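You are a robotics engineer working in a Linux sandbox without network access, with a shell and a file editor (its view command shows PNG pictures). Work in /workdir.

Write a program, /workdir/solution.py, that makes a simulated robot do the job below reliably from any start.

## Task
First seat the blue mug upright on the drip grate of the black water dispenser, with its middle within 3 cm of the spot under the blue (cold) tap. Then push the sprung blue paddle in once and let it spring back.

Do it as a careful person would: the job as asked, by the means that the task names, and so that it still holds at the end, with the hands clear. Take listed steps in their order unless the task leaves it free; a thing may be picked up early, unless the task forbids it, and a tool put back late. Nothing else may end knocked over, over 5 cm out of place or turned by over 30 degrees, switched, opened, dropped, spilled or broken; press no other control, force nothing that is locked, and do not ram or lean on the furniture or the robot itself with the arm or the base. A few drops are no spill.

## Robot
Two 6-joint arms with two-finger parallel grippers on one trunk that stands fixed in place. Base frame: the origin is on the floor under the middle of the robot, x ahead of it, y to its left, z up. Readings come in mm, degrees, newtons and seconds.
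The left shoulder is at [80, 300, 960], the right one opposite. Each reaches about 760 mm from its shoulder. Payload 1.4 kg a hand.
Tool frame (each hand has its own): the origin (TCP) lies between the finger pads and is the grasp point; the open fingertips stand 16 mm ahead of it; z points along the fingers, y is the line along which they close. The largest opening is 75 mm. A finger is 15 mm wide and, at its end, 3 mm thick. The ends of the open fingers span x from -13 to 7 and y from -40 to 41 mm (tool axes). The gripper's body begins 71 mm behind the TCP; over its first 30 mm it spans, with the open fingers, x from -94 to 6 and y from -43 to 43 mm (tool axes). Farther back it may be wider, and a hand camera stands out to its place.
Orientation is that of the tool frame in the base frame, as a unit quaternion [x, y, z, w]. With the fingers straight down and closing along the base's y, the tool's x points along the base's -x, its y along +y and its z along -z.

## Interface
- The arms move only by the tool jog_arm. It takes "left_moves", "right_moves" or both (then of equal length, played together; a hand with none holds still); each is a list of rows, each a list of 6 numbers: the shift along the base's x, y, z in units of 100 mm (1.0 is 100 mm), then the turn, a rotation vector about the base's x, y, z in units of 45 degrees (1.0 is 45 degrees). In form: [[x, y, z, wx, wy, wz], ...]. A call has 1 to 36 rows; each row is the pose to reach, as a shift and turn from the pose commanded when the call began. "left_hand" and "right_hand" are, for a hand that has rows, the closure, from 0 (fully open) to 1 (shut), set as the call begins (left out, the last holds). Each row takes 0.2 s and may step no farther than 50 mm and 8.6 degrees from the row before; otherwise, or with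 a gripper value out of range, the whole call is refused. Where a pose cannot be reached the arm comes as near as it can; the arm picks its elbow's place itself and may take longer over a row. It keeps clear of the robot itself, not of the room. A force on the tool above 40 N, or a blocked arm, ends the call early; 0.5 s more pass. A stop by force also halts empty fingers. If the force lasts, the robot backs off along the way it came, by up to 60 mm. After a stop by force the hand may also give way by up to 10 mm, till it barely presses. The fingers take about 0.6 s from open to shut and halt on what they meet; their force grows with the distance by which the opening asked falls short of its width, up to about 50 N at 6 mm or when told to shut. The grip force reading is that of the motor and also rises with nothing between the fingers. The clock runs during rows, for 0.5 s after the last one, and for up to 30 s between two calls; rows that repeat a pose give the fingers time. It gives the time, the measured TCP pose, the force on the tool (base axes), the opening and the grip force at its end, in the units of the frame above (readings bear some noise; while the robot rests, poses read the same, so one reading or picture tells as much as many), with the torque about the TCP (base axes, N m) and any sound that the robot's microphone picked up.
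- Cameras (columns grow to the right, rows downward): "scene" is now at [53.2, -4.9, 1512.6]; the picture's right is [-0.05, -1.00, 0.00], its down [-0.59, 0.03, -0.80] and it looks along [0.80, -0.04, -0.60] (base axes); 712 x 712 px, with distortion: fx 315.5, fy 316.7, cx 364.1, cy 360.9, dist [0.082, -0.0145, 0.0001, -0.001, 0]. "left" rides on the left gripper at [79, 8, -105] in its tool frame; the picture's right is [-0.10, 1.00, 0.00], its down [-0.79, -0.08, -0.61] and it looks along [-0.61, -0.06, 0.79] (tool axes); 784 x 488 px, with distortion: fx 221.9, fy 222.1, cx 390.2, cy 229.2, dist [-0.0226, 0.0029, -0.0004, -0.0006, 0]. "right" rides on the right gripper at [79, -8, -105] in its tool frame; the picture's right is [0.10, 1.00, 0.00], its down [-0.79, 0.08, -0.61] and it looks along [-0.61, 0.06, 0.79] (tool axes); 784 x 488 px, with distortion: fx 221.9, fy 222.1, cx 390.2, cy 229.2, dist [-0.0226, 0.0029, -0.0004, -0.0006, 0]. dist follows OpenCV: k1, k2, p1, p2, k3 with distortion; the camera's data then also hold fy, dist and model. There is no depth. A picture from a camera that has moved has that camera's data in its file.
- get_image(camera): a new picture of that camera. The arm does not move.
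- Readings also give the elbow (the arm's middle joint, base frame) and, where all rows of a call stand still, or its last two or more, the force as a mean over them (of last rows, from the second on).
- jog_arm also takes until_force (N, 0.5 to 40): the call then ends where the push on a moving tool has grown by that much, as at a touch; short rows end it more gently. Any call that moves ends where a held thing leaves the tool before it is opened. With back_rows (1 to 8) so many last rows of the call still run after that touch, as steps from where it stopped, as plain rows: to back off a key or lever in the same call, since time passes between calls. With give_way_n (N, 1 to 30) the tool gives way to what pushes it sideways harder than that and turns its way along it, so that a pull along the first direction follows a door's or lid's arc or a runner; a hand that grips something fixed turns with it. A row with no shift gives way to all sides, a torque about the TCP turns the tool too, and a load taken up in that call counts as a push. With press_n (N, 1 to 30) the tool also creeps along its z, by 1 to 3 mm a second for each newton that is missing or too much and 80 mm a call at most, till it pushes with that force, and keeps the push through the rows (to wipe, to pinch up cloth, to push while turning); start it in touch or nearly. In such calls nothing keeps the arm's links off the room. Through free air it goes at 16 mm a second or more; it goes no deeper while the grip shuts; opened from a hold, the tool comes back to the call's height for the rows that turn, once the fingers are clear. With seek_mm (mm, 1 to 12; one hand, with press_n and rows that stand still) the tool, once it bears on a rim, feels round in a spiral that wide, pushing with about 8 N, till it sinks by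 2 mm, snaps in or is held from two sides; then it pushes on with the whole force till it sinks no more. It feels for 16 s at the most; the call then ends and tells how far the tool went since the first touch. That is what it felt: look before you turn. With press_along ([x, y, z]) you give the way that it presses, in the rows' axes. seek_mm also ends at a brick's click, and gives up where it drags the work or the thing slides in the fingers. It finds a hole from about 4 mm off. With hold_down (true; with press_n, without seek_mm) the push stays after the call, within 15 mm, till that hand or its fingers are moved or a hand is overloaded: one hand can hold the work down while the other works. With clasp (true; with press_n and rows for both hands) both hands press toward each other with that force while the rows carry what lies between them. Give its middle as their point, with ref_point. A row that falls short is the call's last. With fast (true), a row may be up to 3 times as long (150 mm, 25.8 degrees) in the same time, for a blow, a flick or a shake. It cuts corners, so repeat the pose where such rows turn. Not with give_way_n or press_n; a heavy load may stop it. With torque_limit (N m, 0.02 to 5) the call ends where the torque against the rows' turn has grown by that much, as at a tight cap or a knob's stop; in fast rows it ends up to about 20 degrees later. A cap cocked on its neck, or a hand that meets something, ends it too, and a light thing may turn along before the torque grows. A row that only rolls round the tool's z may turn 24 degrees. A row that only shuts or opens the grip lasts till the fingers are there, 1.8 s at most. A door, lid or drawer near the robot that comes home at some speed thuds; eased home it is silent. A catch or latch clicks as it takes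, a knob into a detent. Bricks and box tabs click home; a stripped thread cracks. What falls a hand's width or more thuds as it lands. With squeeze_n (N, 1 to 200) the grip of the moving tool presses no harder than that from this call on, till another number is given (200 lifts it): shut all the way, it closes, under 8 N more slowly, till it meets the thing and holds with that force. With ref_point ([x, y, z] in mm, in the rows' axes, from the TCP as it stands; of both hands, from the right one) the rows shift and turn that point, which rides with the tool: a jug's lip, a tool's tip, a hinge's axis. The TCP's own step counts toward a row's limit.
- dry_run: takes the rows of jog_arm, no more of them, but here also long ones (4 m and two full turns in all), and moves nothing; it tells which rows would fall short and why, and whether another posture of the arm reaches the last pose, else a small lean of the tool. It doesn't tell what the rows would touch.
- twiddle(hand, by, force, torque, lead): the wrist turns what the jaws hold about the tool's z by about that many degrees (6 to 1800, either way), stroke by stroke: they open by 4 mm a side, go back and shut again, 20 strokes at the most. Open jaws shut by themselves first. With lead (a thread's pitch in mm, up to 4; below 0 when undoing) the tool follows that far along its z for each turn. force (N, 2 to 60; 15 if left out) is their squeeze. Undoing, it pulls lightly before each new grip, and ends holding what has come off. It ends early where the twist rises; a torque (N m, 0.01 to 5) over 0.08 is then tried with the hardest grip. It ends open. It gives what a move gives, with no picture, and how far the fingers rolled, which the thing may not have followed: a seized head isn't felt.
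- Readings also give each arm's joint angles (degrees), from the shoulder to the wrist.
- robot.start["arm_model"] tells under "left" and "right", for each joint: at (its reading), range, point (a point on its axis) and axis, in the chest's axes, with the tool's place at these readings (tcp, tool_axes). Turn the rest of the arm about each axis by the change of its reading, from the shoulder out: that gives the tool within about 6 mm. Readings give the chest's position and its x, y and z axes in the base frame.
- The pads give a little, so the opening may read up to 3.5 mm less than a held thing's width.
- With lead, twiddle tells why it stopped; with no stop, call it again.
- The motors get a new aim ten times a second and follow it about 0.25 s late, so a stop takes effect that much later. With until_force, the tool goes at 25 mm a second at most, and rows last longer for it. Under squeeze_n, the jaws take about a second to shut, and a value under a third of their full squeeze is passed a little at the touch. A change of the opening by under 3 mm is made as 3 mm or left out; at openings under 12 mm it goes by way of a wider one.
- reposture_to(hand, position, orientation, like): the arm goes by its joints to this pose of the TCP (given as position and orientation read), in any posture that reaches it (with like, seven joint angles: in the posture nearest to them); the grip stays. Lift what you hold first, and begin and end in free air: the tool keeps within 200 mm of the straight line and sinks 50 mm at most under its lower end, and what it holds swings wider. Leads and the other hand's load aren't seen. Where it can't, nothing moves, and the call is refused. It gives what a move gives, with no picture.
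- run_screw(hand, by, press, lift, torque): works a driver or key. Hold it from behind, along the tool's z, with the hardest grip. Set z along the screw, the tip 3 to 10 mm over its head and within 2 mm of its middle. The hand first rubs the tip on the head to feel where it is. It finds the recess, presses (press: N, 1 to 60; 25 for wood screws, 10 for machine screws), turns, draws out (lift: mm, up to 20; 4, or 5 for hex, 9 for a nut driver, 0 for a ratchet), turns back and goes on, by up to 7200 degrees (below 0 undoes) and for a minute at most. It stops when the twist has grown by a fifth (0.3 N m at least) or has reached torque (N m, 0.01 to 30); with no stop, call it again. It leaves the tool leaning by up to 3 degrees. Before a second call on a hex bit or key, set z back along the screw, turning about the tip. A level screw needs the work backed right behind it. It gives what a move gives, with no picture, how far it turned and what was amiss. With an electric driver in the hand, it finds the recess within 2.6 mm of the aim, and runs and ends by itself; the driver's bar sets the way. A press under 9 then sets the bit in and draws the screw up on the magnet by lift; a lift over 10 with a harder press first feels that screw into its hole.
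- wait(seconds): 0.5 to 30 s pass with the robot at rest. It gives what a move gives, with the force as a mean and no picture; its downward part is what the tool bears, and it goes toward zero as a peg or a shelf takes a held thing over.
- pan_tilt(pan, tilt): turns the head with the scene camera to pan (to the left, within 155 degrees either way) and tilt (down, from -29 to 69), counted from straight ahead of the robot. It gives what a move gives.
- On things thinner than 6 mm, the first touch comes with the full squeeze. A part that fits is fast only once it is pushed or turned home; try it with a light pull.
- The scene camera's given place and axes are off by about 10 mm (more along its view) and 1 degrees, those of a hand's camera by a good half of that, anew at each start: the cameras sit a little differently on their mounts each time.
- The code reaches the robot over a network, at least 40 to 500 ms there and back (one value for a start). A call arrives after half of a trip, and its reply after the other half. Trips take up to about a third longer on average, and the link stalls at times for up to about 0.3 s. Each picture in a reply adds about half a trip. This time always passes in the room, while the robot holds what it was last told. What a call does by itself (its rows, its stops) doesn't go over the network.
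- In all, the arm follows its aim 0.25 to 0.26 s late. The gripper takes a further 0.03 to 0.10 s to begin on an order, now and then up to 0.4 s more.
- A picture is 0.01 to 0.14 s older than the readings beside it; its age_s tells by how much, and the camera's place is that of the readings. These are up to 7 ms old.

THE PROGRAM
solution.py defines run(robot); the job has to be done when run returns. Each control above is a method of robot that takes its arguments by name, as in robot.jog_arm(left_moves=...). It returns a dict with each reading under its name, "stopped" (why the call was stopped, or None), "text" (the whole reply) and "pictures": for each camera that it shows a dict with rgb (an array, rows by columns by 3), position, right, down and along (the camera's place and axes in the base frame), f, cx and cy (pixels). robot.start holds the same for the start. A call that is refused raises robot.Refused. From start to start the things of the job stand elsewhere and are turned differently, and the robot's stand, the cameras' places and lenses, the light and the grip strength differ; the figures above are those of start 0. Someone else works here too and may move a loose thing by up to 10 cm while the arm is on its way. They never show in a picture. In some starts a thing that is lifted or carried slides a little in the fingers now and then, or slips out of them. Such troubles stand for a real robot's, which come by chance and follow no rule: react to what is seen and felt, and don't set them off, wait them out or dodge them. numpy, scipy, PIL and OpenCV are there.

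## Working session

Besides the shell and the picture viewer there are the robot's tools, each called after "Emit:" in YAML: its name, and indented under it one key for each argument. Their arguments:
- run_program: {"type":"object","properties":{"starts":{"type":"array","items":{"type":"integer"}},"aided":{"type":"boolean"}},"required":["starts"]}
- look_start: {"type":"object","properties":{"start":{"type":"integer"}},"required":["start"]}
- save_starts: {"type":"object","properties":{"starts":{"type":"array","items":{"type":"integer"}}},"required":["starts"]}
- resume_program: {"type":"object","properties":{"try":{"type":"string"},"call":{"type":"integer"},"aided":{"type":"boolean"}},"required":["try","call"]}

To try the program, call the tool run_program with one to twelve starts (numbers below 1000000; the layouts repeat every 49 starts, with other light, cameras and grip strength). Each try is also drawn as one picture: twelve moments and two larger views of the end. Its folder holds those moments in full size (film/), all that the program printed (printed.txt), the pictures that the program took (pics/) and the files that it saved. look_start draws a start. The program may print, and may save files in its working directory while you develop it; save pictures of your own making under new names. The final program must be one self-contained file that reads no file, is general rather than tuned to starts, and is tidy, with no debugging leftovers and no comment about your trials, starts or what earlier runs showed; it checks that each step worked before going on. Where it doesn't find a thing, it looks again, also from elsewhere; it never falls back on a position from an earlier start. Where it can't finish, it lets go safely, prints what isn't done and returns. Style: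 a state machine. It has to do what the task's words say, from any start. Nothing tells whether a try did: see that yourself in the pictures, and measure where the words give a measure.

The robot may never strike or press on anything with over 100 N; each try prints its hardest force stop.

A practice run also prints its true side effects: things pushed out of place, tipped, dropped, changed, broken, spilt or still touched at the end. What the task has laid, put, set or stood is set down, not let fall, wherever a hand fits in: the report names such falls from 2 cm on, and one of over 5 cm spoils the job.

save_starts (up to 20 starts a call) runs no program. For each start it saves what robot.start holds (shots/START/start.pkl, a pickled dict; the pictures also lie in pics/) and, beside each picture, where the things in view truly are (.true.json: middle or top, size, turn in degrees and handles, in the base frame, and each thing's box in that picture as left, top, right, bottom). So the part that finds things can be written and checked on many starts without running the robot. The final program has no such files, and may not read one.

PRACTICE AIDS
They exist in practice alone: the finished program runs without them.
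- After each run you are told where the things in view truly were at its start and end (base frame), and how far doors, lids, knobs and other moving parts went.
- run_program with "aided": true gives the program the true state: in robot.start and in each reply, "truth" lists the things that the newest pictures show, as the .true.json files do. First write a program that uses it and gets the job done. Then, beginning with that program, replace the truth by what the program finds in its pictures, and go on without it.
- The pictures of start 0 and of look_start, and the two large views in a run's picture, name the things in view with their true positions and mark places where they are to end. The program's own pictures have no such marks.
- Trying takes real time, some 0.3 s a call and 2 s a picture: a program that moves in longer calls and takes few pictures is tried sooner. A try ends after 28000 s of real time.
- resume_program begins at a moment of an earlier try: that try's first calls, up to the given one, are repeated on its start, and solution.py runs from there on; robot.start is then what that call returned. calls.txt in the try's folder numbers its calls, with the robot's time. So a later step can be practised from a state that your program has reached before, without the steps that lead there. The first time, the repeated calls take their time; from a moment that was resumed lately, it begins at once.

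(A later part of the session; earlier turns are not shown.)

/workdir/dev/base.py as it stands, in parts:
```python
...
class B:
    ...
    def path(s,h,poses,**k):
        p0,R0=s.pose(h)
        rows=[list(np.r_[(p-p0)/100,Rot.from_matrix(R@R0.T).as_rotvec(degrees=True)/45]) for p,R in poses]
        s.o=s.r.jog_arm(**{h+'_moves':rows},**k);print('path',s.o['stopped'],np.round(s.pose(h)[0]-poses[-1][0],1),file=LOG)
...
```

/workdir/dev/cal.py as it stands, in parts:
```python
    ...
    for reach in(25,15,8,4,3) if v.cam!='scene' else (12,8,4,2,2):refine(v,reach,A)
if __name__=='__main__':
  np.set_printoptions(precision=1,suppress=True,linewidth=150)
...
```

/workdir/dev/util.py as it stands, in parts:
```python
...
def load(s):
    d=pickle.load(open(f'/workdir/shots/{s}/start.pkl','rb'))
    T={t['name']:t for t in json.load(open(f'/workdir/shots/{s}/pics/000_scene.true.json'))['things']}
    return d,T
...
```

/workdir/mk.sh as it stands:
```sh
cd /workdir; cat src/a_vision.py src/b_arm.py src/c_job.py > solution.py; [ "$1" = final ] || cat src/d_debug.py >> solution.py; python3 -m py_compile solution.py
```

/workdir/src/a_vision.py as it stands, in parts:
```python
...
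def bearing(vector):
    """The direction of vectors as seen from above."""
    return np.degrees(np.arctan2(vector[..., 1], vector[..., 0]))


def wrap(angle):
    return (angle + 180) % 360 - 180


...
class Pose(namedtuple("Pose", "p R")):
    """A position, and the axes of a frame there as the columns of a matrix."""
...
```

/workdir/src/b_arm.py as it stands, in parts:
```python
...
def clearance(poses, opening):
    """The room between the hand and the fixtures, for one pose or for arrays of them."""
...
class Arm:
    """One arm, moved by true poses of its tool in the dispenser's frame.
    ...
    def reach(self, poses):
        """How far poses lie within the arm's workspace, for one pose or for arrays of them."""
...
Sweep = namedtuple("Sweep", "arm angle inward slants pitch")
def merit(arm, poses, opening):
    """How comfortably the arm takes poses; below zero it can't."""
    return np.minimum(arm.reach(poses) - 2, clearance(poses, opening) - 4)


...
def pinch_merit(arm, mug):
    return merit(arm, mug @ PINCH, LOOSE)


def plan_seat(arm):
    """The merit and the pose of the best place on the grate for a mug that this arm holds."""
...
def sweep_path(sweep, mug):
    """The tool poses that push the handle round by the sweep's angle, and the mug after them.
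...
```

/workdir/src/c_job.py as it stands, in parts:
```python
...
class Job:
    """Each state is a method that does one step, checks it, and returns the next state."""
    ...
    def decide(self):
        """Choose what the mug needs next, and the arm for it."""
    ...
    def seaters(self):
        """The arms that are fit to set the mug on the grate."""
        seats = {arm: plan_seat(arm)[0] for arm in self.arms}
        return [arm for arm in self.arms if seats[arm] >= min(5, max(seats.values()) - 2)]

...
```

```bash
cd /workdir && cat src/c_job.py; cat src/d_debug.py
```

```text
# ----------------------------------------------------------------------------- state machine

SAG_MM, SAG_DEGREES = 30.0, 4.5  # first guess of how far the mug's weight pulls the hand down
HAND_DOUBT = (5.0, 2.0)          # how much a hand's error changes from one posture to the next


class GiveUp(Exception):
    """The job can't be finished."""


class Job:
    """Each state is a method that does one step, checks it, and returns the next state."""

    VISITS = 14  # how often a state may be entered

    def __init__(self, robot):
        self.link = Link(robot)
        self.frame = self.head_error = None
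        self.arms, self.takers, self.arm = [], [], None
        self.mug = self.sweep = self.target = self.touch = None
        self.held = None  # the mug's pose in the tool frame while it is held
        self.seated = self.touched = self.pushed = False

    def run(self):
        state, visits = self.survey, Counter()
        try:
            while state:
                visits[state] += 1
                if visits[state] > self.VISITS:
                    raise GiveUp(f"no progress at the step '{state.__name__}'")
                try:
                    state = state()
                except Interrupted as stop:
                    print(f"Move interrupted ({stop}).")
                    state = self.release if state == self.push else self.recover
            print("Done: the mug stands under the cold tap, and the paddle was pushed once.")
        except (GiveUp, self.link.robot.Refused) as reason:
            self.stand_down()
            left = [text for text, done in (("seating the mug", self.seated),
                                            ("pushing the paddle", self.pushed)) if not done]
            print(f"Not done: {' and '.join(left) or 'the last check'} ({reason}).")

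    # States

    def survey(self):
        """Find the dispenser, turning the head if need be, and draw both hands in."""
        for picture in self.head_pictures():
            found = find_dispenser(picture)
            if found:
                self.frame, self.head_error = found
                self.arms = [Arm(self.link, side, self.frame) for side in ("left", "right")]
                for self.arm in self.arms:
                    self.arm.park()
                return self.search
        raise GiveUp("the dispenser is not in sight")

    def search(self):
        """Find the mug with the head's camera or, failing that, with the hands' cameras."""
        self.arm.park()
        for picture in self.head_pictures():
            view = View(picture, self.frame.inverse() @ camera_pose(picture), error=self.head_error)
            centre_on_paddles(view, 16)
            match_scene(view, (5, 1), (6, 3, 2))
            self.mug = find_mug(view, (1, 0.1))
            if self.mug:
                return self.decide
        for arm in self.arms:
            self.take(arm)
            view = self.locate(arm)
            self.mug = find_mug(view, HAND_DOUBT)
            if self.mug:
                return self.decide
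        self.seated = False
        raise GiveUp("no upright mug is in sight")

    def decide(self):
        """Choose what the mug needs next, and the arm for it."""
        self.seated = self.in_place(self.mug)
        if self.seated:
            return self.finish if self.touched else self.aim
        seats = {arm: plan_seat(arm)[0] for arm in self.arms}
        for takers in (self.seaters(), self.arms):
            self.takers = takers
            ease = {arm: min(pinch_merit(arm, self.mug), 12) for arm in takers}
            able = [arm for arm in takers if ease[arm] > 0 or self.mug.p[2] > COUNTER_Z / 2]
            if able:
                self.take(max(able, key=lambda a: ease[a] + seats[a] + 4 * (a is self.arm)))
                return self.grasp
            self.sweep = plan_sweep(self.arms, takers, self.mug)
            if self.sweep:
                after = sweep_path(self.sweep, self.mug)[1]
                if abs(self.sweep.angle) > 45 or max(pinch_merit(a, after) for a in takers) > 5 \
                        or takers is self.arms:
                    self.take(self.sweep.arm)
                    return self.turn_mug
        raise GiveUp("the mug's handle is out of reach")

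    def turn_mug(self):
        """Push the handle round with the side of the shut fingers."""
        arm = self.arm

        def beside(back):
            path = sweep_path(self.sweep, self.mug)[0]
            return Pose(path.p[0] - back * path.R[0, :, 2], path.R[0])

        arm.travel(beside(55), opening=0)
        if not self.mug_stayed(25):
            return self.look_again
        self.sweep = plan_sweep([arm], self.takers, self.mug)
        if not self.sweep:
            return self.look_again
        arm.follow([arm.eased(beside(40)), beside(0)], 10)
        if not self.mug_stayed(15):
            return self.look_again
        path, self.mug = sweep_path(self.sweep, self.mug)
        poses = [Pose(*pose) for pose in zip(*path)]
        free = poses[-1].shifted(10 * np.sign(self.sweep.angle) * poses[-1].R[:, 1])
        arm.follow(poses + [poses[-1], free], 8)
        arm.follow([arm.eased(free.shifted(15 * Z - 60 * free.R[:, 2]))], 15)
        arm.grip(FULLY_OPEN)
        return self.decide if self.see_mug() else self.search

    def grasp(self):
        """Bring the open fingers round the handle, by sight, and pinch it."""
        arm, opening = self.arm, pinch_opening(self.mug)
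        before = arm.eased(self.mug @ PINCH.plus(np.array([60, 0, 30, 0, -6, 0])))
        if np.linalg.norm(before.p - arm.pose().p) < 70:
            arm.follow([before], 20, opening)
        else:
            arm.travel(before, opening)
        if not self.mug_stayed(25):
            return self.look_again
        arm.follow([arm.eased(self.mug @ PINCH.shifted(35 * X)),
                    self.mug @ PINCH.shifted(8 * X)], 12)
        for _ in range(2):
            if not self.mug_stayed(12):
                return self.look_again
            arm.settle(self.mug @ PINCH)
        arm.grip(0)
        if not self.holding():
            arm.grip(LOOSE)
            return self.look_again
        self.held = arm.pose().inverse() @ self.mug
        return self.lift

    def lift(self):
        """Raise the mug just clear of what it stands on, and choose where it goes."""
        arm = self.arm
        raised = self.mug.shifted(14 * Z)
        arm.follow([self.hand_for(raised)], 2.5, load=1.0)
        if not (self.bring(raised) and self.check_hold()):
            return self.recover
        if arm in self.seaters():
            self.target = plan_seat(arm)[1]
        else:
            self.target = plan_handover(arm, self.seaters())
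        return self.carry

    def carry(self):
        """Carry the mug low along the counter and, if it is to be seated, over the tray's edge."""
        above = self.target.shifted(12 * Z)
        if self.mug.p[2] < COUNTER_Z / 2:
            lane = Pose(np.array([-135, self.mug.p[1], COUNTER_Z + 16]), self.target.R)
            ahead = Pose(np.array([-125, above.p[1], COUNTER_Z + 16]), self.target.R)
            if not (self.bring(lane) and self.bring(ahead)):
                return self.recover
            if self.target.p[2] > COUNTER_Z / 2:
                ahead = Pose(np.r_[-115, above.p[1:]], above.R)
                if not (self.check_hold() and self.bring(ahead) and self.check_hold()
                        and self.bring(ahead)):
                    return self.recover
        if not (self.bring(above, 45) and self.check_hold() and self.bring(above)):
            return self.recover
        return self.set_down

    def set_down(self):
        """Lower the mug onto its place, let go, and look where it stands."""
        self.put(self.target)
        self.mug = self.target
        return self.look_again

    def look_again(self):
        """Draw the empty hand back from the mug and see where the mug is now."""
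        arm = self.arm
        arm.back_off(60)
        pose = arm.pose()
        yaw = bearing(pose.R[:, 2])
        arm.follow([arm.eased(Pose(pose.p - 30 * heading(yaw) + 35 * Z, pointing(yaw, 25)))], 25,
                   FULLY_OPEN)
        return self.decide if self.see_mug() else self.search

    def recover(self):
        """After a slip or a stop: set down what is still held, and start over from what is seen."""
        self.let_go()
        return self.look_again if self.mug and self.arm.pose().p[0] > -260 else self.search

    def aim(self):
        """Bring the shut fingertips just before the cold paddle, by sight."""
        self.take(max(self.arms, key=lambda a: plan_push(a)[0] + 5 * (a is self.arm)))
        arm, self.touch = self.arm, plan_push(self.arm)[1]
        arm.travel(self.touch.shifted(-75 * X))
        if self.see_paddle() is None:
            self.locate(arm)
            return self.aim
        near = self.touch.shifted(-10 * X)
        arm.follow([self.touch.shifted(-45 * X), near], 12, opening=0)
        self.see_paddle()
        arm.settle(near, 3)
        return self.push

    def push(self):
        """Push the paddle in, harder step by step, until it is seen or felt to be at its stop."""
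        arm, angle = self.arm, 0.0
        self.touched = True
        at_rest = self.see_paddle(0, 3) or 0.0
        further = (self.touch.p - arm.pose().p)[0] + 0.8 * PUSH_LEVER * np.radians(PADDLE_SWING)
        for _ in range(8):
            arm.play([arm.command.shifted(further * X)], 3)
            depth = (arm.pose().apply(FINGERTIP) - PUSH_POINT)[0]
            before, angle = angle, np.clip(np.degrees(depth / PUSH_LEVER), 0, PADDLE_SWING)
            seen = self.see_paddle(angle, 3)
            angle = angle if seen is None else seen - at_rest
            self.pushed = angle > PADDLE_SWING - 2.5
            if angle > PADDLE_SWING - 0.5 or (self.pushed and angle < before + 0.4) \
                    or np.linalg.norm(arm.force()) > 34:
                break
            further = 2.5 + 0.8 * PUSH_LEVER * np.radians(PADDLE_SWING - angle)
        return self.release

    def release(self):
        """Draw the fingers back and see the paddle return."""
        self.arm.rest()
        self.arm.follow([self.touch.shifted(-10 * X)], 7)
        self.arm.follow([self.touch.shifted(-75 * X)], 15, FULLY_OPEN)
        if (self.see_paddle(0, 4) or 0.0) > PADDLE_SWING / 2:
            raise GiveUp("the paddle did not spring back")
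        return self.search

    def finish(self):
        """Take the hands away."""
        self.arm.park()
        if not self.pushed:
            raise GiveUp("the paddle was not seen to go all the way in")
        return None

    # Seeing

    def head_pictures(self):
        """Pictures from the head: first as it stands, then turned to other sides."""
        yield self.link.picture("scene")
        for pan, tilt in ((0, 35), (-25, 38), (25, 38), (-55, 35), (55, 35), (0, 20)):
            self.link.call("pan_tilt", pan=pan, tilt=tilt)
            yield self.link.picture("scene")

    def locate(self, arm):
        """Face the bay with the hand's camera to learn where the hand truly is."""
        middle = PADDLE_MIDDLE + COLD_TO_HOT / 2
        yaw = np.clip(bearing(middle - arm.root), -30, 30)
        for distance, aside, pitch in ((230, 0, 22), (230, 35, 25), (230, -35, 25), (190, 0, 10)):
            place = np.r_[middle[:2], 115] - distance * heading(yaw)
            arm.travel(Pose(place, pointing(yaw + aside, pitch)))
            view = arm.view()
            centre_on_paddles(view, 60)
            share = match_scene(view, (20, 3), (14, 10, 7, 5, 3, 2)).share
            if agrees(share["cold"]) and agrees(share["hot"]):
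                arm.error, arm.located = view.error, True
                return view
        raise GiveUp(f"the {arm.side} hand's camera does not find the paddles")

    def see_mug(self):
        """Look for the standing mug with the working hand's camera, near where it last was."""
        view = self.arm.view()
        centre_on_paddles(view, 16)
        mug = find_mug(view, HAND_DOUBT, self.mug.p)
        if mug:
            self.mug, self.arm.error = mug, view.error
        return mug is not None

    def mug_stayed(self, distance):
        """Whether the mug is seen about where it was. From close by, its handle may not show."""
        before = self.mug
        if not self.see_mug() or np.linalg.norm(self.mug.p - before.p) > distance:
            return False
        if abs(self.mug.minus(before)[5]) > 12:
            self.mug = Pose(self.mug.p, before.R)
        return True

    def check_hold(self):
        """See how the mug sits in the fingers, and whether it can be carried on like that."""
        arm = self.arm
        view = arm.view()
        match = match_scene(view, (3, 1.5), (16, 12, 8, 5, 3, 2), arm.pose() @ self.held,
                            (4, 4, 4, 8, 8))
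        if not agrees(match.share["mug"]):
            return False
        arm.error = view.error
        self.held = arm.pose().inverse() @ match.mug
        return lean(PINCH @ self.held) < 9

    def see_paddle(self, angle=0.0, doubt=0.0):
        """The cold paddle's angle as the working hand's camera shows it, or None."""
        view = self.arm.view()
        if not doubt:
            centre_on_paddles(view, 24)
        match = match_scene(view, HAND_DOUBT, (12, 8, 5, 3, 2), swing=angle, swing_doubt=doubt)
        if not (agrees(match.share["cold"], 0.15) and agrees(match.share["hot"], 0.15)):
            return None
        self.arm.error = view.error
        return match.paddle_angle

    @staticmethod
    def in_place(mug):
        off = max(np.hypot(*mug.p[:2]), np.hypot(*mug.apply(MUG_MIDDLE)[:2]))
        return mug.p[2] > COUNTER_Z / 2 and off < TOLERANCE - 3

    # Handling

    def seaters(self):
        """The arms that are fit to set the mug on the grate."""
        seats = {arm: plan_seat(arm)[0] for arm in self.arms}
        return [arm for arm in self.arms if seats[arm] >= min(5, max(seats.values()) - 2)]

    def take(self, arm):
        """Make this the working arm, with the other one out of the way."""
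        if arm is not self.arm:
            self.arm.park()
            self.arm = arm
        if not arm.located:
            self.locate(arm)

    def holding(self):
        return HANDLE_WIDTHS[0] < self.arm.opening() < HANDLE_WIDTHS[1]

    def hand_for(self, mug):
        """The tool pose that holds the mug like this, or leaning as far as the camera needs room."""
        hand = mug @ self.held.inverse()
        leaning = mug.plus(np.r_[0, 0, 0, max(0, 9 - dip(hand)) * hand.R[:, 1]])
        return leaning.shifted(0.6 * lean(leaning) * Z) @ self.held.inverse()

    def bring(self, mug, leg=110):
        """Move the held mug to a pose in legs, taking up the sag; whether it got there."""
        arm, start, goal = self.arm, self.arm.pose(), self.hand_for(mug)
        step = goal.minus(start)
        legs = int(np.linalg.norm(step[:3]) / leg) + 1
        for number in range(1, legs + 1):
            pose = start.plus(step * number / legs)
            if np.linalg.norm(step) > 3:
                arm.follow([pose], leg / 5)
                arm.settle(pose, 3, 2)
            if not self.holding() or np.linalg.norm(pose.p - arm.pose().p) > 10:
                return False
        return True

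    def put(self, mug):
        """Lower the held mug until its place bears it, and open the fingers."""
        arm = self.arm
        arm.follow([self.hand_for(mug).shifted(-3 * Z)], 4, learn=False)
        arm.rest()
        arm.rest()
        self.held = None
        arm.grip(LOOSE)

    def let_go(self):
        """Free the working hand: a mug in it goes onto the nearest level place."""
        arm = self.arm
        if self.held and self.holding():
            mug = arm.pose() @ self.held
            x, y, z = mug.p
            place = upright((x, y, 0) if x > -30 else (np.clip(x, -170, -130), y, COUNTER_Z),
                            bearing(mug.R[:, 0]))
            self.bring(place.shifted(max(z - place.p[2], 8) * Z))
            self.put(place)
            self.mug = place
        elif self.held:
            self.mug, self.held = arm.pose() @ self.held, None
            arm.rest()
            arm.grip(LOOSE)

    def stand_down(self):
        """Let go and take the hand away, as far as the robot allows."""
        if self.arm:
            try:
                self.let_go()
                if not self.arm.parked:
                    self.arm.back_off(50)
                self.arm.park()
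            except (Interrupted, self.link.robot.Refused) as stop:
                print(f"The hand could not be taken away ({stop}).")


def run(robot):
    Job(robot).run()


# ---- development wrapper
import pickle as _pk, time as _tm
np.set_printoptions(precision=1, suppress=True, linewidth=200)
_L=open('log.txt','w'); _J=[]; _N=[0]
def _log(*a): print(f"[{_J[0].link.readings['t']:.1f}]",*a,file=_L,flush=True)
_T={};_M=[]
def _truth(o):
    for t in o.get('truth',[]) or []: _T[t['name']]=t
def _tm_():
    if 'mug' not in _T: return ''
    _truth(_J[0].link.readings) if _T.get('last')=='move' else None
    g=_T['cold water drip grate'];F=upright(g['top'],g['yaw']+90);m=_T['mug'];a=wrap(m['yaw']-g['yaw']-90)
    c=F.inverse().apply(np.array(m['centre']))-19*heading(a)
    return f"| true {c[:2]} z{m['foot_top_z'][0]-g['top'][2]:.0f} a{a:.0f} tilt{m['tilt']} pad{_T['cold water paddle']['now']}"
def _m(m): return 'None' if m is None else f"{m.p} a{bearing(m.R[:,0]):.0f} lean{lean(m):.1f}"
def _wrap(cls,name,after=None,before=None):
    f=getattr(cls,name)
    def g(s,*a,**k):
        if before: before(s,*a,**k)
        r=f(s,*a,**k)
        if after: after(s,r,*a,**k)
        return r
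    g.__name__=name;setattr(cls,name,g)
for _n in [n for n in 'survey search decide turn_mug grasp lift carry insert set_down look_again recover aim push release finish nudge'.split() if hasattr(Job,n)]:
    _wrap(Job,_n,before=lambda s,n=_n:_log('STATE',n,s.arm and s.arm.side,(s.sweep[1:] if n=='turn_mug' else _m(s.target) if n=='carry' else ''),_tm_()))
_wrap(Job,'see_mug',lambda s,r:_log(' see',r,_m(s.mug),'e',s.arm.error,_tm_()))
_wrap(Job,'locate',lambda s,r,a:_log(' locate',a.side,a.error,a.calibrated))
_wrap(Job,'check_hold',lambda s,r:_log(' hold',r,_m(s.arm.pose()@s.held),'inhand',(PINCH@s.held).minus(upright((0,0,0),0)),'e',s.arm.error,_tm_()))
_wrap(Job,'see_paddle',lambda s,r,*a:_log(' paddle',r and round(r,1),'tip',s.arm.pose().apply(FINGERTIP)-PUSH_POINT,'F',s.arm.force(),'e',s.arm.error,_tm_()[-8:]))
def _played(s,r,c,*a,**k):
    _T['last']='move';p=s.pose()
    _M.append((s.side,s.link.readings[s.side+'_joint angles'],tuple(s.frame@s.command),tuple(s.link.tool(s.side)),bool(_J[0].held),s.link.readings['t']));_pk.dump((s.link.robot.start['arm_model'],_M),open('moves.pkl','wb'))
    _log('   mv',s.side[0],len(c),p.p,f"y{bearing(p.R[:,2]):.0f} p{np.degrees(np.arcsin(-p.R[2,2])):.0f} reach{s.reach(p):.0f} clr{clearance(p,s.opening()):.0f}",'cmd',s.command.minus(s.read())[:3],'F',s.force(),'w',s.opening(),_tm_() if _J[0].held else '')
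_wrap(Arm,'play',_played)
_wrap(Arm,'follow',lambda s,r,p,*a,**k:_log('      miss',p[-1].minus(s.pose())))
def _called(s,r,c,**k):
    x=[l for l in r['text'].split('\n') if not l.startswith(('t:','left_','right_','chest','head','stops so')) and 'allow a turn' not in l]
    if x or r['stopped']: _log('  !!',r['stopped'],x)
_wrap(Link,'call',_called)
def _pic(s,camera):
    o=s.robot.get_image(camera=camera);_truth(o);_T['last']='pic';_T['pic']=o['pictures'][camera];return o['pictures'][camera]
Link.picture=_pic
_ms=match_scene
def match_scene(view,doubt,reaches,mug=None,*a,**k):
    e0=view.error.copy();r=_ms(view,doubt,reaches,mug,*a,**k)
    if _J[0].frame is None: return r
    _N[0]+=1
    _pk.dump(dict(pic=_T['pic'],carrier=tuple(view.carrier),mount=tuple(view.mount),e0=e0,e=view.error,vis=np.packbits(view.visible>.5),mug0=mug and tuple(mug),mug=r.mug and tuple(r.mug),held=bool(_J[0].held),doubt=doubt,reaches=reaches,a=a,k=k,T={n:_T.get(n) for n in('mug','cold water drip grate','cold water paddle')}),open(f'fit{_N[0]:03d}.pkl','wb'))
    im=np.ascontiguousarray((255*(view.smooth/255)**.7).astype(np.uint8)[...,::-1])
    th={'paddle':Pose(PADDLE_HINGE,turn(-r.paddle_angle*Y))}
    if r.mug: th['mug']=r.mug
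    for e in scene_edges(view,th).values():
        q,f,s=view.trace(e,3)
        for u,f1,s1 in zip(view.project(e.points),f,s): cv2.circle(im,tuple(int(x) for x in np.round(u)),1,(0,255,0) if f1 else (0,0,255) if s1 else (0,255,255),-1)
    cv2.imwrite(f'dbg{_N[0]:03d}.jpg',im if im.shape[0]>600 else im[::-1,::-1])
    _log('   fit',_N[0],' '.join(f'{n}{a:.2f}/{b:.2f}' for n,(a,b) in r.share.items()));return r
def run(robot):
    j=Job(robot);_J.append(j);_truth(robot.start);t=_tm.process_time();j.run();_log('END',_m(j.mug),_tm_(),'cpu',round(_tm.process_time()-t))
```

```bash
cd /workdir && sed -i 's/PINCH = Pose(np.array(\[54.0, 0.0, 51.0\])/PINCH = Pose(np.array([52.0, 0.0, 52.0])/' src/b_arm.py && grep -n "^PINCH" src/b_arm.py && sh mk.sh && cat dev/t2.py dev/lib.py dev/lg.sh; ls; ls runs 2>/dev/null | tail -5
```

```text
267:PINCH = Pose(np.array([52.0, 0.0, 52.0]), pointing(180.0, 17.0))  # the tool in the mug's frame
import sys; sys.path[:0]=['/workdir','/workdir/dev']
from solution import *; from util import load
import pickle
np.set_printoptions(precision=0,suppress=True,linewidth=200)
class R:
    def __init__(s,st): s.start=st
out={}
for s in range(49):
    st,tr=load(s)
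    f,e=find_dispenser(st['pictures']['scene'])
    L=Link(R(st)); arms=[Arm(L,x,f) for x in('left','right')]
    v=View(st['pictures']['scene'],f.inverse()@camera_pose(st['pictures']['scene']),error=e)
    m=find_mug(v,(1,.1))
    out[s]=(f.p,f.R,m.p,m.R)
    print(s,f.p,round(bearing(f.R[:,0])),'mug',m.p[:2],[ (a.root,a.pose().p,round(a.reach(a.pose())),round(clearance(a.pose(),75))) for a in arms])
pickle.dump(out,open('dev/frames.pkl','wb'))
import sys,os,glob,pickle
sys.path[:0]=['/workdir/dev']
exec(''.join(open(f'/workdir/src/{n}.py').read() for n in('a_vision','b_arm','c_job')))
from util import load,sheet
np.set_printoptions(precision=1,suppress=True,linewidth=200)
def true_mug(T):
    g=T['cold water drip grate'];F=upright(g['top'],g['yaw']+90);m=T['mug'];a=wrap(m['yaw']-g['yaw']-90)
    c=F.inverse().apply(np.array(m['centre']))-19*heading(a);c[2]=m['foot_top_z'][0]-g['top'][2]
    return upright(c,a)
def loadfit(p,final=True):
    d=pickle.load(open(p,'rb'))
    v=View(d['pic'],Pose(*d['carrier']),Pose(*d['mount']),d['e'] if final else d['e0'])
    v.visible=np.unpackbits(d['vis']).reshape(v.grey.shape).astype(np.float32)
    for k in('mug','mug0'): d[k]=d[k] and Pose(*d[k])
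    return d,v
# compact log
python3 - "$@" <<'P'
import sys,re
t=open(f'/workdir/runs/{sys.argv[1]}/log.txt').read()
t=re.sub(r'\n\[[\d.]+\] +miss',' miss',t)
t=re.sub(r' +',' ',t).replace(' pad-0.0','').replace('[ ','[').replace(' ]',']').replace('np.float64','')
t=re.sub(r'-?\d+\.\d*',lambda m:str(round(float(m.group()))),t) if 'f' not in sys.argv[2:] else t
for l in t.split('\n'):
    if ' fit ' in l and 'fit' not in sys.argv: continue
    if ' mv ' in l and 'mv' not in sys.argv: continue
    print(l[:220])
P
__pycache__
dev
mk.sh
pics
runs
shots
solution.py
src
start0
tab.py
015_start40
015_start47
016_start17
016_start24
016_start5
```

```bash
cd /workdir && nproc && cat > dev/t7.py <<'E'
# offline planning: simulate decide with ideal sweeps
import sys; sys.path[:0]=['/workdir/dev']
from lib import *
import time
from multiprocessing import Pool
FR=pickle.load(open('/workdir/dev/frames.pkl','rb'))
class R:
    def __init__(s,st): s.start=st
Arm.calibrate=lambda s,p:None
def mkjob(s):
    st,tr=load(s)
    fp,fR,mp,mR=FR[s]
    j=Job(R(st)); j.frame=Pose(fp,fR); j.arms=[Arm(j.link,x,j.frame) for x in('left','right')]; j.arm=j.arms[1]
    j.take=lambda a:setattr(j,'arm',a)
    if hasattr(j,'rate_arms'): j.rate_arms()
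    return j,Pose(mp,mR)
def sim(j,m):
    j.mug=m; j.arm=j.arms[1]; out=[]
    for k in range(6):
        try: n=j.decide().__name__
        except GiveUp as e: out.append('GIVEUP'); break
        if n=='grasp':
            out.append(f"grasp {j.arm.side[0]} m{pinch_merit(j.arm,j.mug):.0f} {j.mug.p[:2].round()} a{wrap(bearing(j.mug.R[:,0])-180):.0f}"+('' if j.arm in (j.seaters() if callable(j.seaters) else j.seaters) else ' HANDOVER')); break
        sw=j.sweep; path,j.mug=sweep_path(sw,j.mug)
        out.append(f"sw {sw.arm.side[0]} {sw.angle:.0f} {sw[2:]} e{merit(sw.arm,path,0).min():.0f}")
    return out
def one(s):
    j,m=mkjob(s); t=time.time()
    o=sim(j,m)
    return f"{s} {m.p[:2].round()} a{bearing(m.R[:,0]):.0f} roots {[a.root.round() for a in j.arms]} seats {[round(plan_seat(a)[0]) for a in j.arms]} "+' | '.join(o)+f' {time.time()-t:.1f}s'
if __name__=='__main__':
    with Pool() as p:
        for l in p.map(one,range(49)): print(l.replace('array','').replace('np.float64',''))
E
python3 dev/t7.py
```

```text
2
0 [-169.  103.] a-91 roots [([-713.,  273.,   14.]), ([-693., -327.,   14.])] seats [5, 4] sw l -89 (0.45, (55, 20), 14) e17 | grasp l m38 [-150.  169.] a0 2.4s
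1 [-150. -134.] a-90 roots [([-700.,  262.,   11.]), ([-713., -338.,   11.])] seats [9, -8] sw r -90 (0.45, (35, 20), 30) e14 | grasp l m38 [-131.  -67.] a0 2.4s
2 [-140. -207.] a-89 roots [([-762.,  105.,    2.]), ([-715., -493.,    2.])] seats [2, -87] sw r -91 (0.25, (35, 5), 30) e14 | grasp l m38 [-141. -159.] a0 2.4s
3 [-134.   67.] a-90 roots [([-653.,  295.,  -24.]), ([-667., -305.,  -24.])] seats [11, 12] sw r -75 (0.25, (35, 20), 30) e14 | grasp r m38 [-139.  108.] a15 2.5s
4 [-97. 100.] a-88 roots [([-618.,  430.,   -7.]), ([-634., -170.,   -7.])] seats [1, 16] sw r -92 (0.12, (75, 20), 30) e11 | grasp r m38 [-111.  136.] a0 2.4s
5 [-171.   67.] a-90 roots [([-600.,  352.,   21.]), ([-651., -246.,   21.])] seats [14, 16] sw r -90 (0.45, (35, 20), 30) e15 | grasp r m38 [-152.  134.] a0 2.4s
6 [-152.  -62.] a-91 roots [([-716.,  290.,    3.]), ([-732., -309.,    3.])] seats [0, -17] sw r -89 (0.25, (35, 20), 30) e14 | grasp l m38 [-152.  -14.] a0 2.3s
7 [-152. -387.] a-89 roots [([-617.,  462.,  -11.]), ([-683., -134.,  -11.])] seats [-7, 16] sw r -91 (0.45, (75, 20), 14) e23 | grasp r m38 [-134. -320.] a0 2.4s
8 [-138. -367.] a-89 roots [([-534.,  177.,   -8.]), ([-543., -423.,   -8.])] seats [16, 16] sw r -91 (0.25, (35, 20), 30) e14 | grasp r m38 [-138. -319.] a0 2.5s
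9 [-177.  -54.] a-91 roots [([-709.,  276.,   14.]), ([-764., -321.,   14.])] seats [6, -46] sw r -89 (0.45, (45, 20), 22) e15 | grasp l m38 [-158.   12.] a0 2.4s
10 [-160.  -91.] a-90 roots [([-619.,  392.,  -26.]), ([-684., -204.,  -26.])] seats [5, 16] sw r -90 (0.45, (35, 20), 30) e14 | grasp r m38 [-142.  -24.] a0 2.5s
11 [-167. -296.] a-90 roots [([-618.,  141.,  -16.]), ([-647., -458.,  -16.])] seats [16, -21] sw r -90 (0.45, (35, 20), 30) e15 | grasp l m38 [-149. -229.] a0 2.5s
12 [-127. -362.] a-89 roots [([-659.,   57.,  -16.]), ([-629., -542.,  -16.])] seats [16, -57] sw r -91 (0.12, (75, 20), 30) e14 | grasp l m38 [-140. -327.] a0 2.4s
13 [-171.  -97.] a-90 roots [([-663.,  263.,   13.]), ([-604., -334.,   13.])] seats [14, 16] sw r -90 (0.45, (35, 20), 30) e16 | grasp r m38 [-152.  -31.] a0 2.4s
14 [-124.  165.] a-89 roots [([-636.,  293.,  -18.]), ([-621., -307.,  -18.])] seats [14, 16] sw l -91 (0.12, (65, 20), 30) e17 | grasp l m38 [-137.  200.] a0 2.5s
15 [-177.   91.] a-91 roots [([-623.,  251.,   -1.]), ([-667., -347.,   -1.])] seats [16, 7] sw l -89 (0.45, (55, 20), 22) e24 | grasp l m38 [-158.  157.] a0 2.5s
16 [-116.  -38.] a-90 roots [([-586.,  310.,   -3.]), ([-583., -290.,   -3.])] seats [16, 16] sw r -90 (0.12, (45, 20), 30) e14 | grasp r m38 [-129.   -3.] a0 2.3s
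17 [-149.   53.] a-90 roots [([-573.,  365.,   19.]), ([-639., -231.,   19.])] seats [16, 16] sw r -90 (0.25, (35, 20), 30) e14 | grasp r m38 [-149.  101.] a0 2.4s
18 [-145. -125.] a-90 roots [([-642.,  362.,  -20.]), ([-625., -238.,  -20.])] seats [6, 16] sw r -90 (0.25, (35, 20), 30) e14 | grasp r m38 [-145.  -77.] a0 2.4s
19 [-179. -188.] a-88 roots [([-414.,  443.,  -15.]), ([-813.,   -5.,  -15.])] seats [14, -43] GIVEUP 2.0s
20 [-180. -325.] a-90 roots [([-731.,  156.,  -19.]), ([-724., -444.,  -19.])] seats [8, -75] sw r -105 (0.45, (35, 20), 30) e18 | grasp l m38 [-149. -253.] a-15 2.5s
21 [-177.  -60.] a-90 roots [([-640.,  389.,  -17.]), ([-686., -209.,  -17.])] seats [2, 16] sw r -90 (0.45, (35, 20), 30) e17 | grasp r m38 [-158.    6.] a0 2.4s
22 [-102.   19.] a-89 roots [([-644.,  245.,   -6.]), ([-653., -355.,   -6.])] seats [16, 9] sw r -76 (0.12, (65, 20), 30) e13 | grasp l m38 [-117.   48.] a15 2.4s
23 [-100.   91.] a-89 roots [([-547.,  401.,   -7.]), ([-568., -199.,   -7.])] seats [13, 16] sw r -91 (0.12, (75, 20), 30) e14 | grasp r m38 [-113.  127.] a0 2.4s
24 [-97. -66.] a-91 roots [([-599.,  454.,  -11.]), ([-609., -146.,  -11.])] seats [0, 16] GIVEUP 1.9s
25 [-156. -299.] a-89 roots [([-761.,  133.,  -12.]), ([-799., -466.,  -12.])] seats [-4, -145] sw r -91 (0.45, (65, 20), 14) e15 | grasp l m21 [-137. -232.] a0 2.3s
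26 [-124.  137.] a-89 roots [([-692.,  293.,    4.]), ([-671., -307.,    4.])] seats [6, 14] sw r -61 (0.12, (45, 20), 30) e14 | grasp r m38 [-140.  159.] a30 2.3s
27 [-126. -209.] a-90 roots [([-693.,  252.,   -6.]), ([-638., -346.,   -6.])] seats [10, 14] sw r -90 (0.12, (75, 20), 30) e13 | grasp r m38 [-138. -173.] a0 2.5s
28 [-123.  -93.] a-89 roots [([-687.,  331.,   -2.]), ([-675., -269.,   -2.])] seats [2, 16] sw r -91 (0.12, (75, 20), 30) e10 | grasp r m38 [-136.  -58.] a0 2.4s
29 [-181.   54.] a-91 roots [([-643.,  428.,   -8.]), ([-668., -171.,   -8.])] seats [-7, 16] sw r -89 (0.45, (35, 20), 30) e19 | grasp r m38 [-162.  120.] a0 2.3s
30 [-130.  -32.] a-90 roots [([-674.,  387.,   -3.]), ([-713., -212.,   -3.])] seats [-6, 14] sw r -90 (0.12, (35, 20), 30) e14 | grasp r m38 [-143.    3.] a0 2.3s
31 [-132. -154.] a-89 roots [([-669.,  310.,  -26.]), ([-602., -287.,  -26.])] seats [6, 16] sw r -91 (0.12, (45, 20), 30) e12 | grasp r m38 [-145. -118.] a0 2.4s
32 [-157. -165.] a-90 roots [([-725.,  259.,   -5.]), ([-708., -340.,   -5.])] seats [0, -11] sw r -90 (0.45, (35, 20), 30) e14 | grasp l m38 [-138.  -98.] a0 2.5s
33 [-170. -187.] a-90 roots [([-632.,  302.,   13.]), ([-700., -294.,   13.])] seats [16, 8] sw r -90 (0.45, (35, 20), 30) e15 | grasp l m38 [-151. -120.] a0 2.6s
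34 [-125.   51.] a-89 roots [([-675.,  363.,    1.]), ([-629., -235.,    1.])] seats [0, 16] sw r -91 (0.12, (35, 20), 30) e14 | grasp r m38 [-138.   86.] a0 2.5s
35 [-99.  41.] a-89 roots [([-695.,  298.,   -4.]), ([-630., -298.,   -4.])] seats [4, 16] sw r -91 (0.12, (75, 5), 30) e13 | grasp r m38 [-112.   77.] a0 2.4s
36 [-172.   -7.] a-90 roots [([-659.,  250.,  -31.]), ([-645., -350.,  -31.])] seats [14, 9] sw r -90 (0.45, (35, 5), 30) e16 | grasp l m38 [-153.   59.] a0 2.4s
37 [-122.   61.] a-89 roots [([-693.,  337.,  -17.]), ([-626., -259.,  -17.])] seats [-4, 16] sw r -91 (0.12, (35, 20), 30) e14 | grasp r m38 [-135.   97.] a0 2.4s
38 [-179.  196.] a-91 roots [([-710.,  292.,    6.]), ([-641., -304.,    6.])] seats [2, 16] sw r -74 (0.25, (45, 5), 22) e17 | grasp r m29 [-184.  236.] a15 2.3s
39 [-184. -173.] a-90 roots [([-653.,  276.,   -4.]), ([-583., -320.,   -4.])] seats [14, 16] sw r -90 (0.45, (35, 20), 30) e21 | grasp r m38 [-166. -107.] a0 2.5s
40 [-151.   60.] a-90 roots [([-605.,  322.,    0.]), ([-600., -278.,    0.])] seats [16, 16] sw r -90 (0.25, (35, 20), 30) e14 | grasp r m38 [-152.  108.] a0 2.5s
41 [-126.  159.] a-89 roots [([-666.,  427.,   -5.]), ([-744., -168.,   -5.])] seats [-15, 5] sw r -76 (0.12, (75, 20), 30) e15 | grasp r m38 [-141.  188.] a15 2.5s
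42 [-112.   92.] a-89 roots [([-691.,  226.,   -4.]), ([-669., -373.,   -4.])] seats [13, 1] sw l -91 (0.12, (75, 20), 30) e16 | grasp l m38 [-125.  128.] a0 2.4s
43 [-138. -223.] a-89 roots [([-731.,  233.,    1.]), ([-676., -364.,    1.])] seats [3, 1] sw r -91 (0.25, (35, 20), 30) e14 | grasp r m38 [-138. -175.] a0 2.5s
44 [-184.  -85.] a-90 roots [([-658.,  320.,   -8.]), ([-648., -280.,   -8.])] seats [9, 16] sw r -90 (0.45, (35, 20), 30) e21 | grasp r m38 [-165.  -18.] a0 2.4s
45 [-156.    2.] a-90 roots [([-685.,  312.,  -14.]), ([-677., -288.,  -14.])] seats [4, 13] sw r -90 (0.45, (35, 5), 30) e14 | grasp r m38 [-137.   68.] a0 2.4s
46 [-147.  127.] a-90 roots [([-687.,  323.,  -22.]), ([-632., -274.,  -22.])] seats [0, 16] sw r -75 (0.45, (35, 5), 30) e14 | grasp r m38 [-139.  186.] a15 2.5s
47 [-142.  -56.] a-91 roots [([-567.,  303.,   -3.]), ([-589., -297.,   -3.])] seats [16, 16] sw r -89 (0.25, (35, 20), 30) e14 | grasp r m38 [-142.   -8.] a0 2.5s
48 [-130.   17.] a-89 roots [([-679.,  239.,  -13.]), ([-647., -360.,  -13.])] seats [13, 9] sw r -91 (0.12, (35, 5), 30) e14 | grasp l m38 [-143.   53.] a0 2.5s
```

```bash
cd /workdir && cat > dev/t8.py <<'E'
from t7 import *
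for s in (19,24):
    j,m=mkjob(s); print(s,m.p,[a.root for a in j.arms])
    a=j.arms[1]
    for first in (35,55,75,90,100):
      for pitch in (14,30,45):
        sw=Sweep(a,-90,.25,(first,20),pitch); path,af=sweep_path(sw,m)
        print(first,pitch,'reach',a.reach(path).round()[::2],'clr',clearance(path,0).round()[::2])
E
cd dev && python3 t8.py
```

```text
19 [-179.  -188.1  -40. ] [array([-414. ,  443.1,  -14.9]), array([-812.7,   -5.3,  -14.9])]
35 14 reach [-188.  -68.    9.   59.   90.  120.  117.] clr [-14.  43.  45.  46.  49.  51.  51.]
35 30 reach [-191. -105.  -38.   18.   60.   87.   97.] clr [20. 41. 41. 42. 45. 48. 48.]
35 45 reach [-199. -131.  -78.  -32.    4.   28.   36.] clr [38. 38. 38. 39. 43. 47. 47.]
55 14 reach [-69.  -2.  46.  81. 107. 119. 117.] clr [23. 45. 45. 46. 49. 51. 51.]
55 30 reach [-113.  -50.   -3.   37.   69.   90.   97.] clr [41. 41. 41. 42. 46. 48. 48.]
55 45 reach [-148.  -93.  -52.  -17.   11.   30.   36.] clr [38. 38. 38. 39. 44. 47. 47.]
75 14 reach [ -8.  38.  73. 105. 123. 118. 117.] clr [45. 45. 45. 46. 49. 52. 51.]
75 30 reach [-56. -11.  22.  52.  76.  91.  97.] clr [41. 41. 41. 42. 46. 49. 48.]
75 45 reach [-106.  -64.  -33.   -5.   16.   31.   36.] clr [38. 38. 38. 40. 44. 47. 47.]
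90 14 reach [ 23.  59.  87. 113. 122. 118. 117.] clr [45. 45. 45. 46. 50. 52. 51.]
90 30 reach [-27.   8.  35.  59.  79.  92.  97.] clr [41. 41. 41. 42. 46. 49. 48.]
90 45 reach [-82. -49. -23.   0.  19.  32.  36.] clr [38. 38. 38. 40. 45. 48. 47.]
100 14 reach [ 38.  68.  93. 117. 121. 118. 117.] clr [45. 45. 45. 46. 50. 52. 51.]
100 30 reach [-13.  16.  40.  63.  80.  92.  97.] clr [41. 41. 41. 43. 47. 49. 48.]
100 45 reach [-71. -42. -18.   3.  20.  32.  36.] clr [38. 38. 38. 40. 45. 48. 47.]
24 [-97.2 -66.  -40. ] [array([-598.7,  453.7,  -10.6]), array([-608.9, -146.2,  -10.6])]
35 14 reach [ 25.  52.  85. 103. 102.  99.  60.] clr [-17. -17.   7.  36.  45.  45.  45.]
35 30 reach [ 51.  71.  98. 130. 145. 109.  78.] clr [-1. 18. 32. 41. 41. 41. 41.]
35 45 reach [ 19.  77. 102. 114. 116. 109.  92.] clr [-17.  24.  38.  38.  38.  38.  38.]
55 14 reach [ 65.  92. 104. 102. 103.  90.  60.] clr [-17.  -8.  21.  43.  45.  45.  45.]
55 30 reach [ 81. 103. 126. 153. 130. 102.  78.] clr [-5. 23. 41. 41. 41. 41. 41.]
55 45 reach [ 59. 101. 112. 116. 115. 107.  92.] clr [-7. 25. 38. 38. 38. 38. 38.]
75 14 reach [109. 104. 102. 103. 105.  81.  60.] clr [-17.   6.  29.  45.  45.  45.  45.]
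75 30 reach [121. 139. 155. 135. 115.  95.  78.] clr [-9. 22. 41. 41. 41. 41. 41.]
75 45 reach [ 86. 111. 115. 115. 111. 104.  92.] clr [-8. 24. 38. 38. 38. 38. 38.]
90 14 reach [105. 103. 103. 105.  92.  75.  60.] clr [-14.  10.  29.  44.  45.  45.  45.]
90 30 reach [154. 144. 132. 118. 104.  90.  78.] clr [-5. 22. 41. 41. 41. 41. 41.]
90 45 reach [ 95. 112. 113. 112. 107. 101.  92.] clr [-2. 25. 38. 38. 38. 38. 38.]
100 14 reach [106. 105. 106.  96.  83.  70.  60.] clr [-13.   7.  27.  42.  45.  45.  45.]
100 30 reach [136. 125. 117. 107.  96.  86.  78.] clr [-1. 23. 41. 41. 41. 41. 41.]
100 45 reach [ 97. 109. 110. 108. 104.  99.  92.] clr [ 2. 25. 38. 38. 38. 38. 38.]
```

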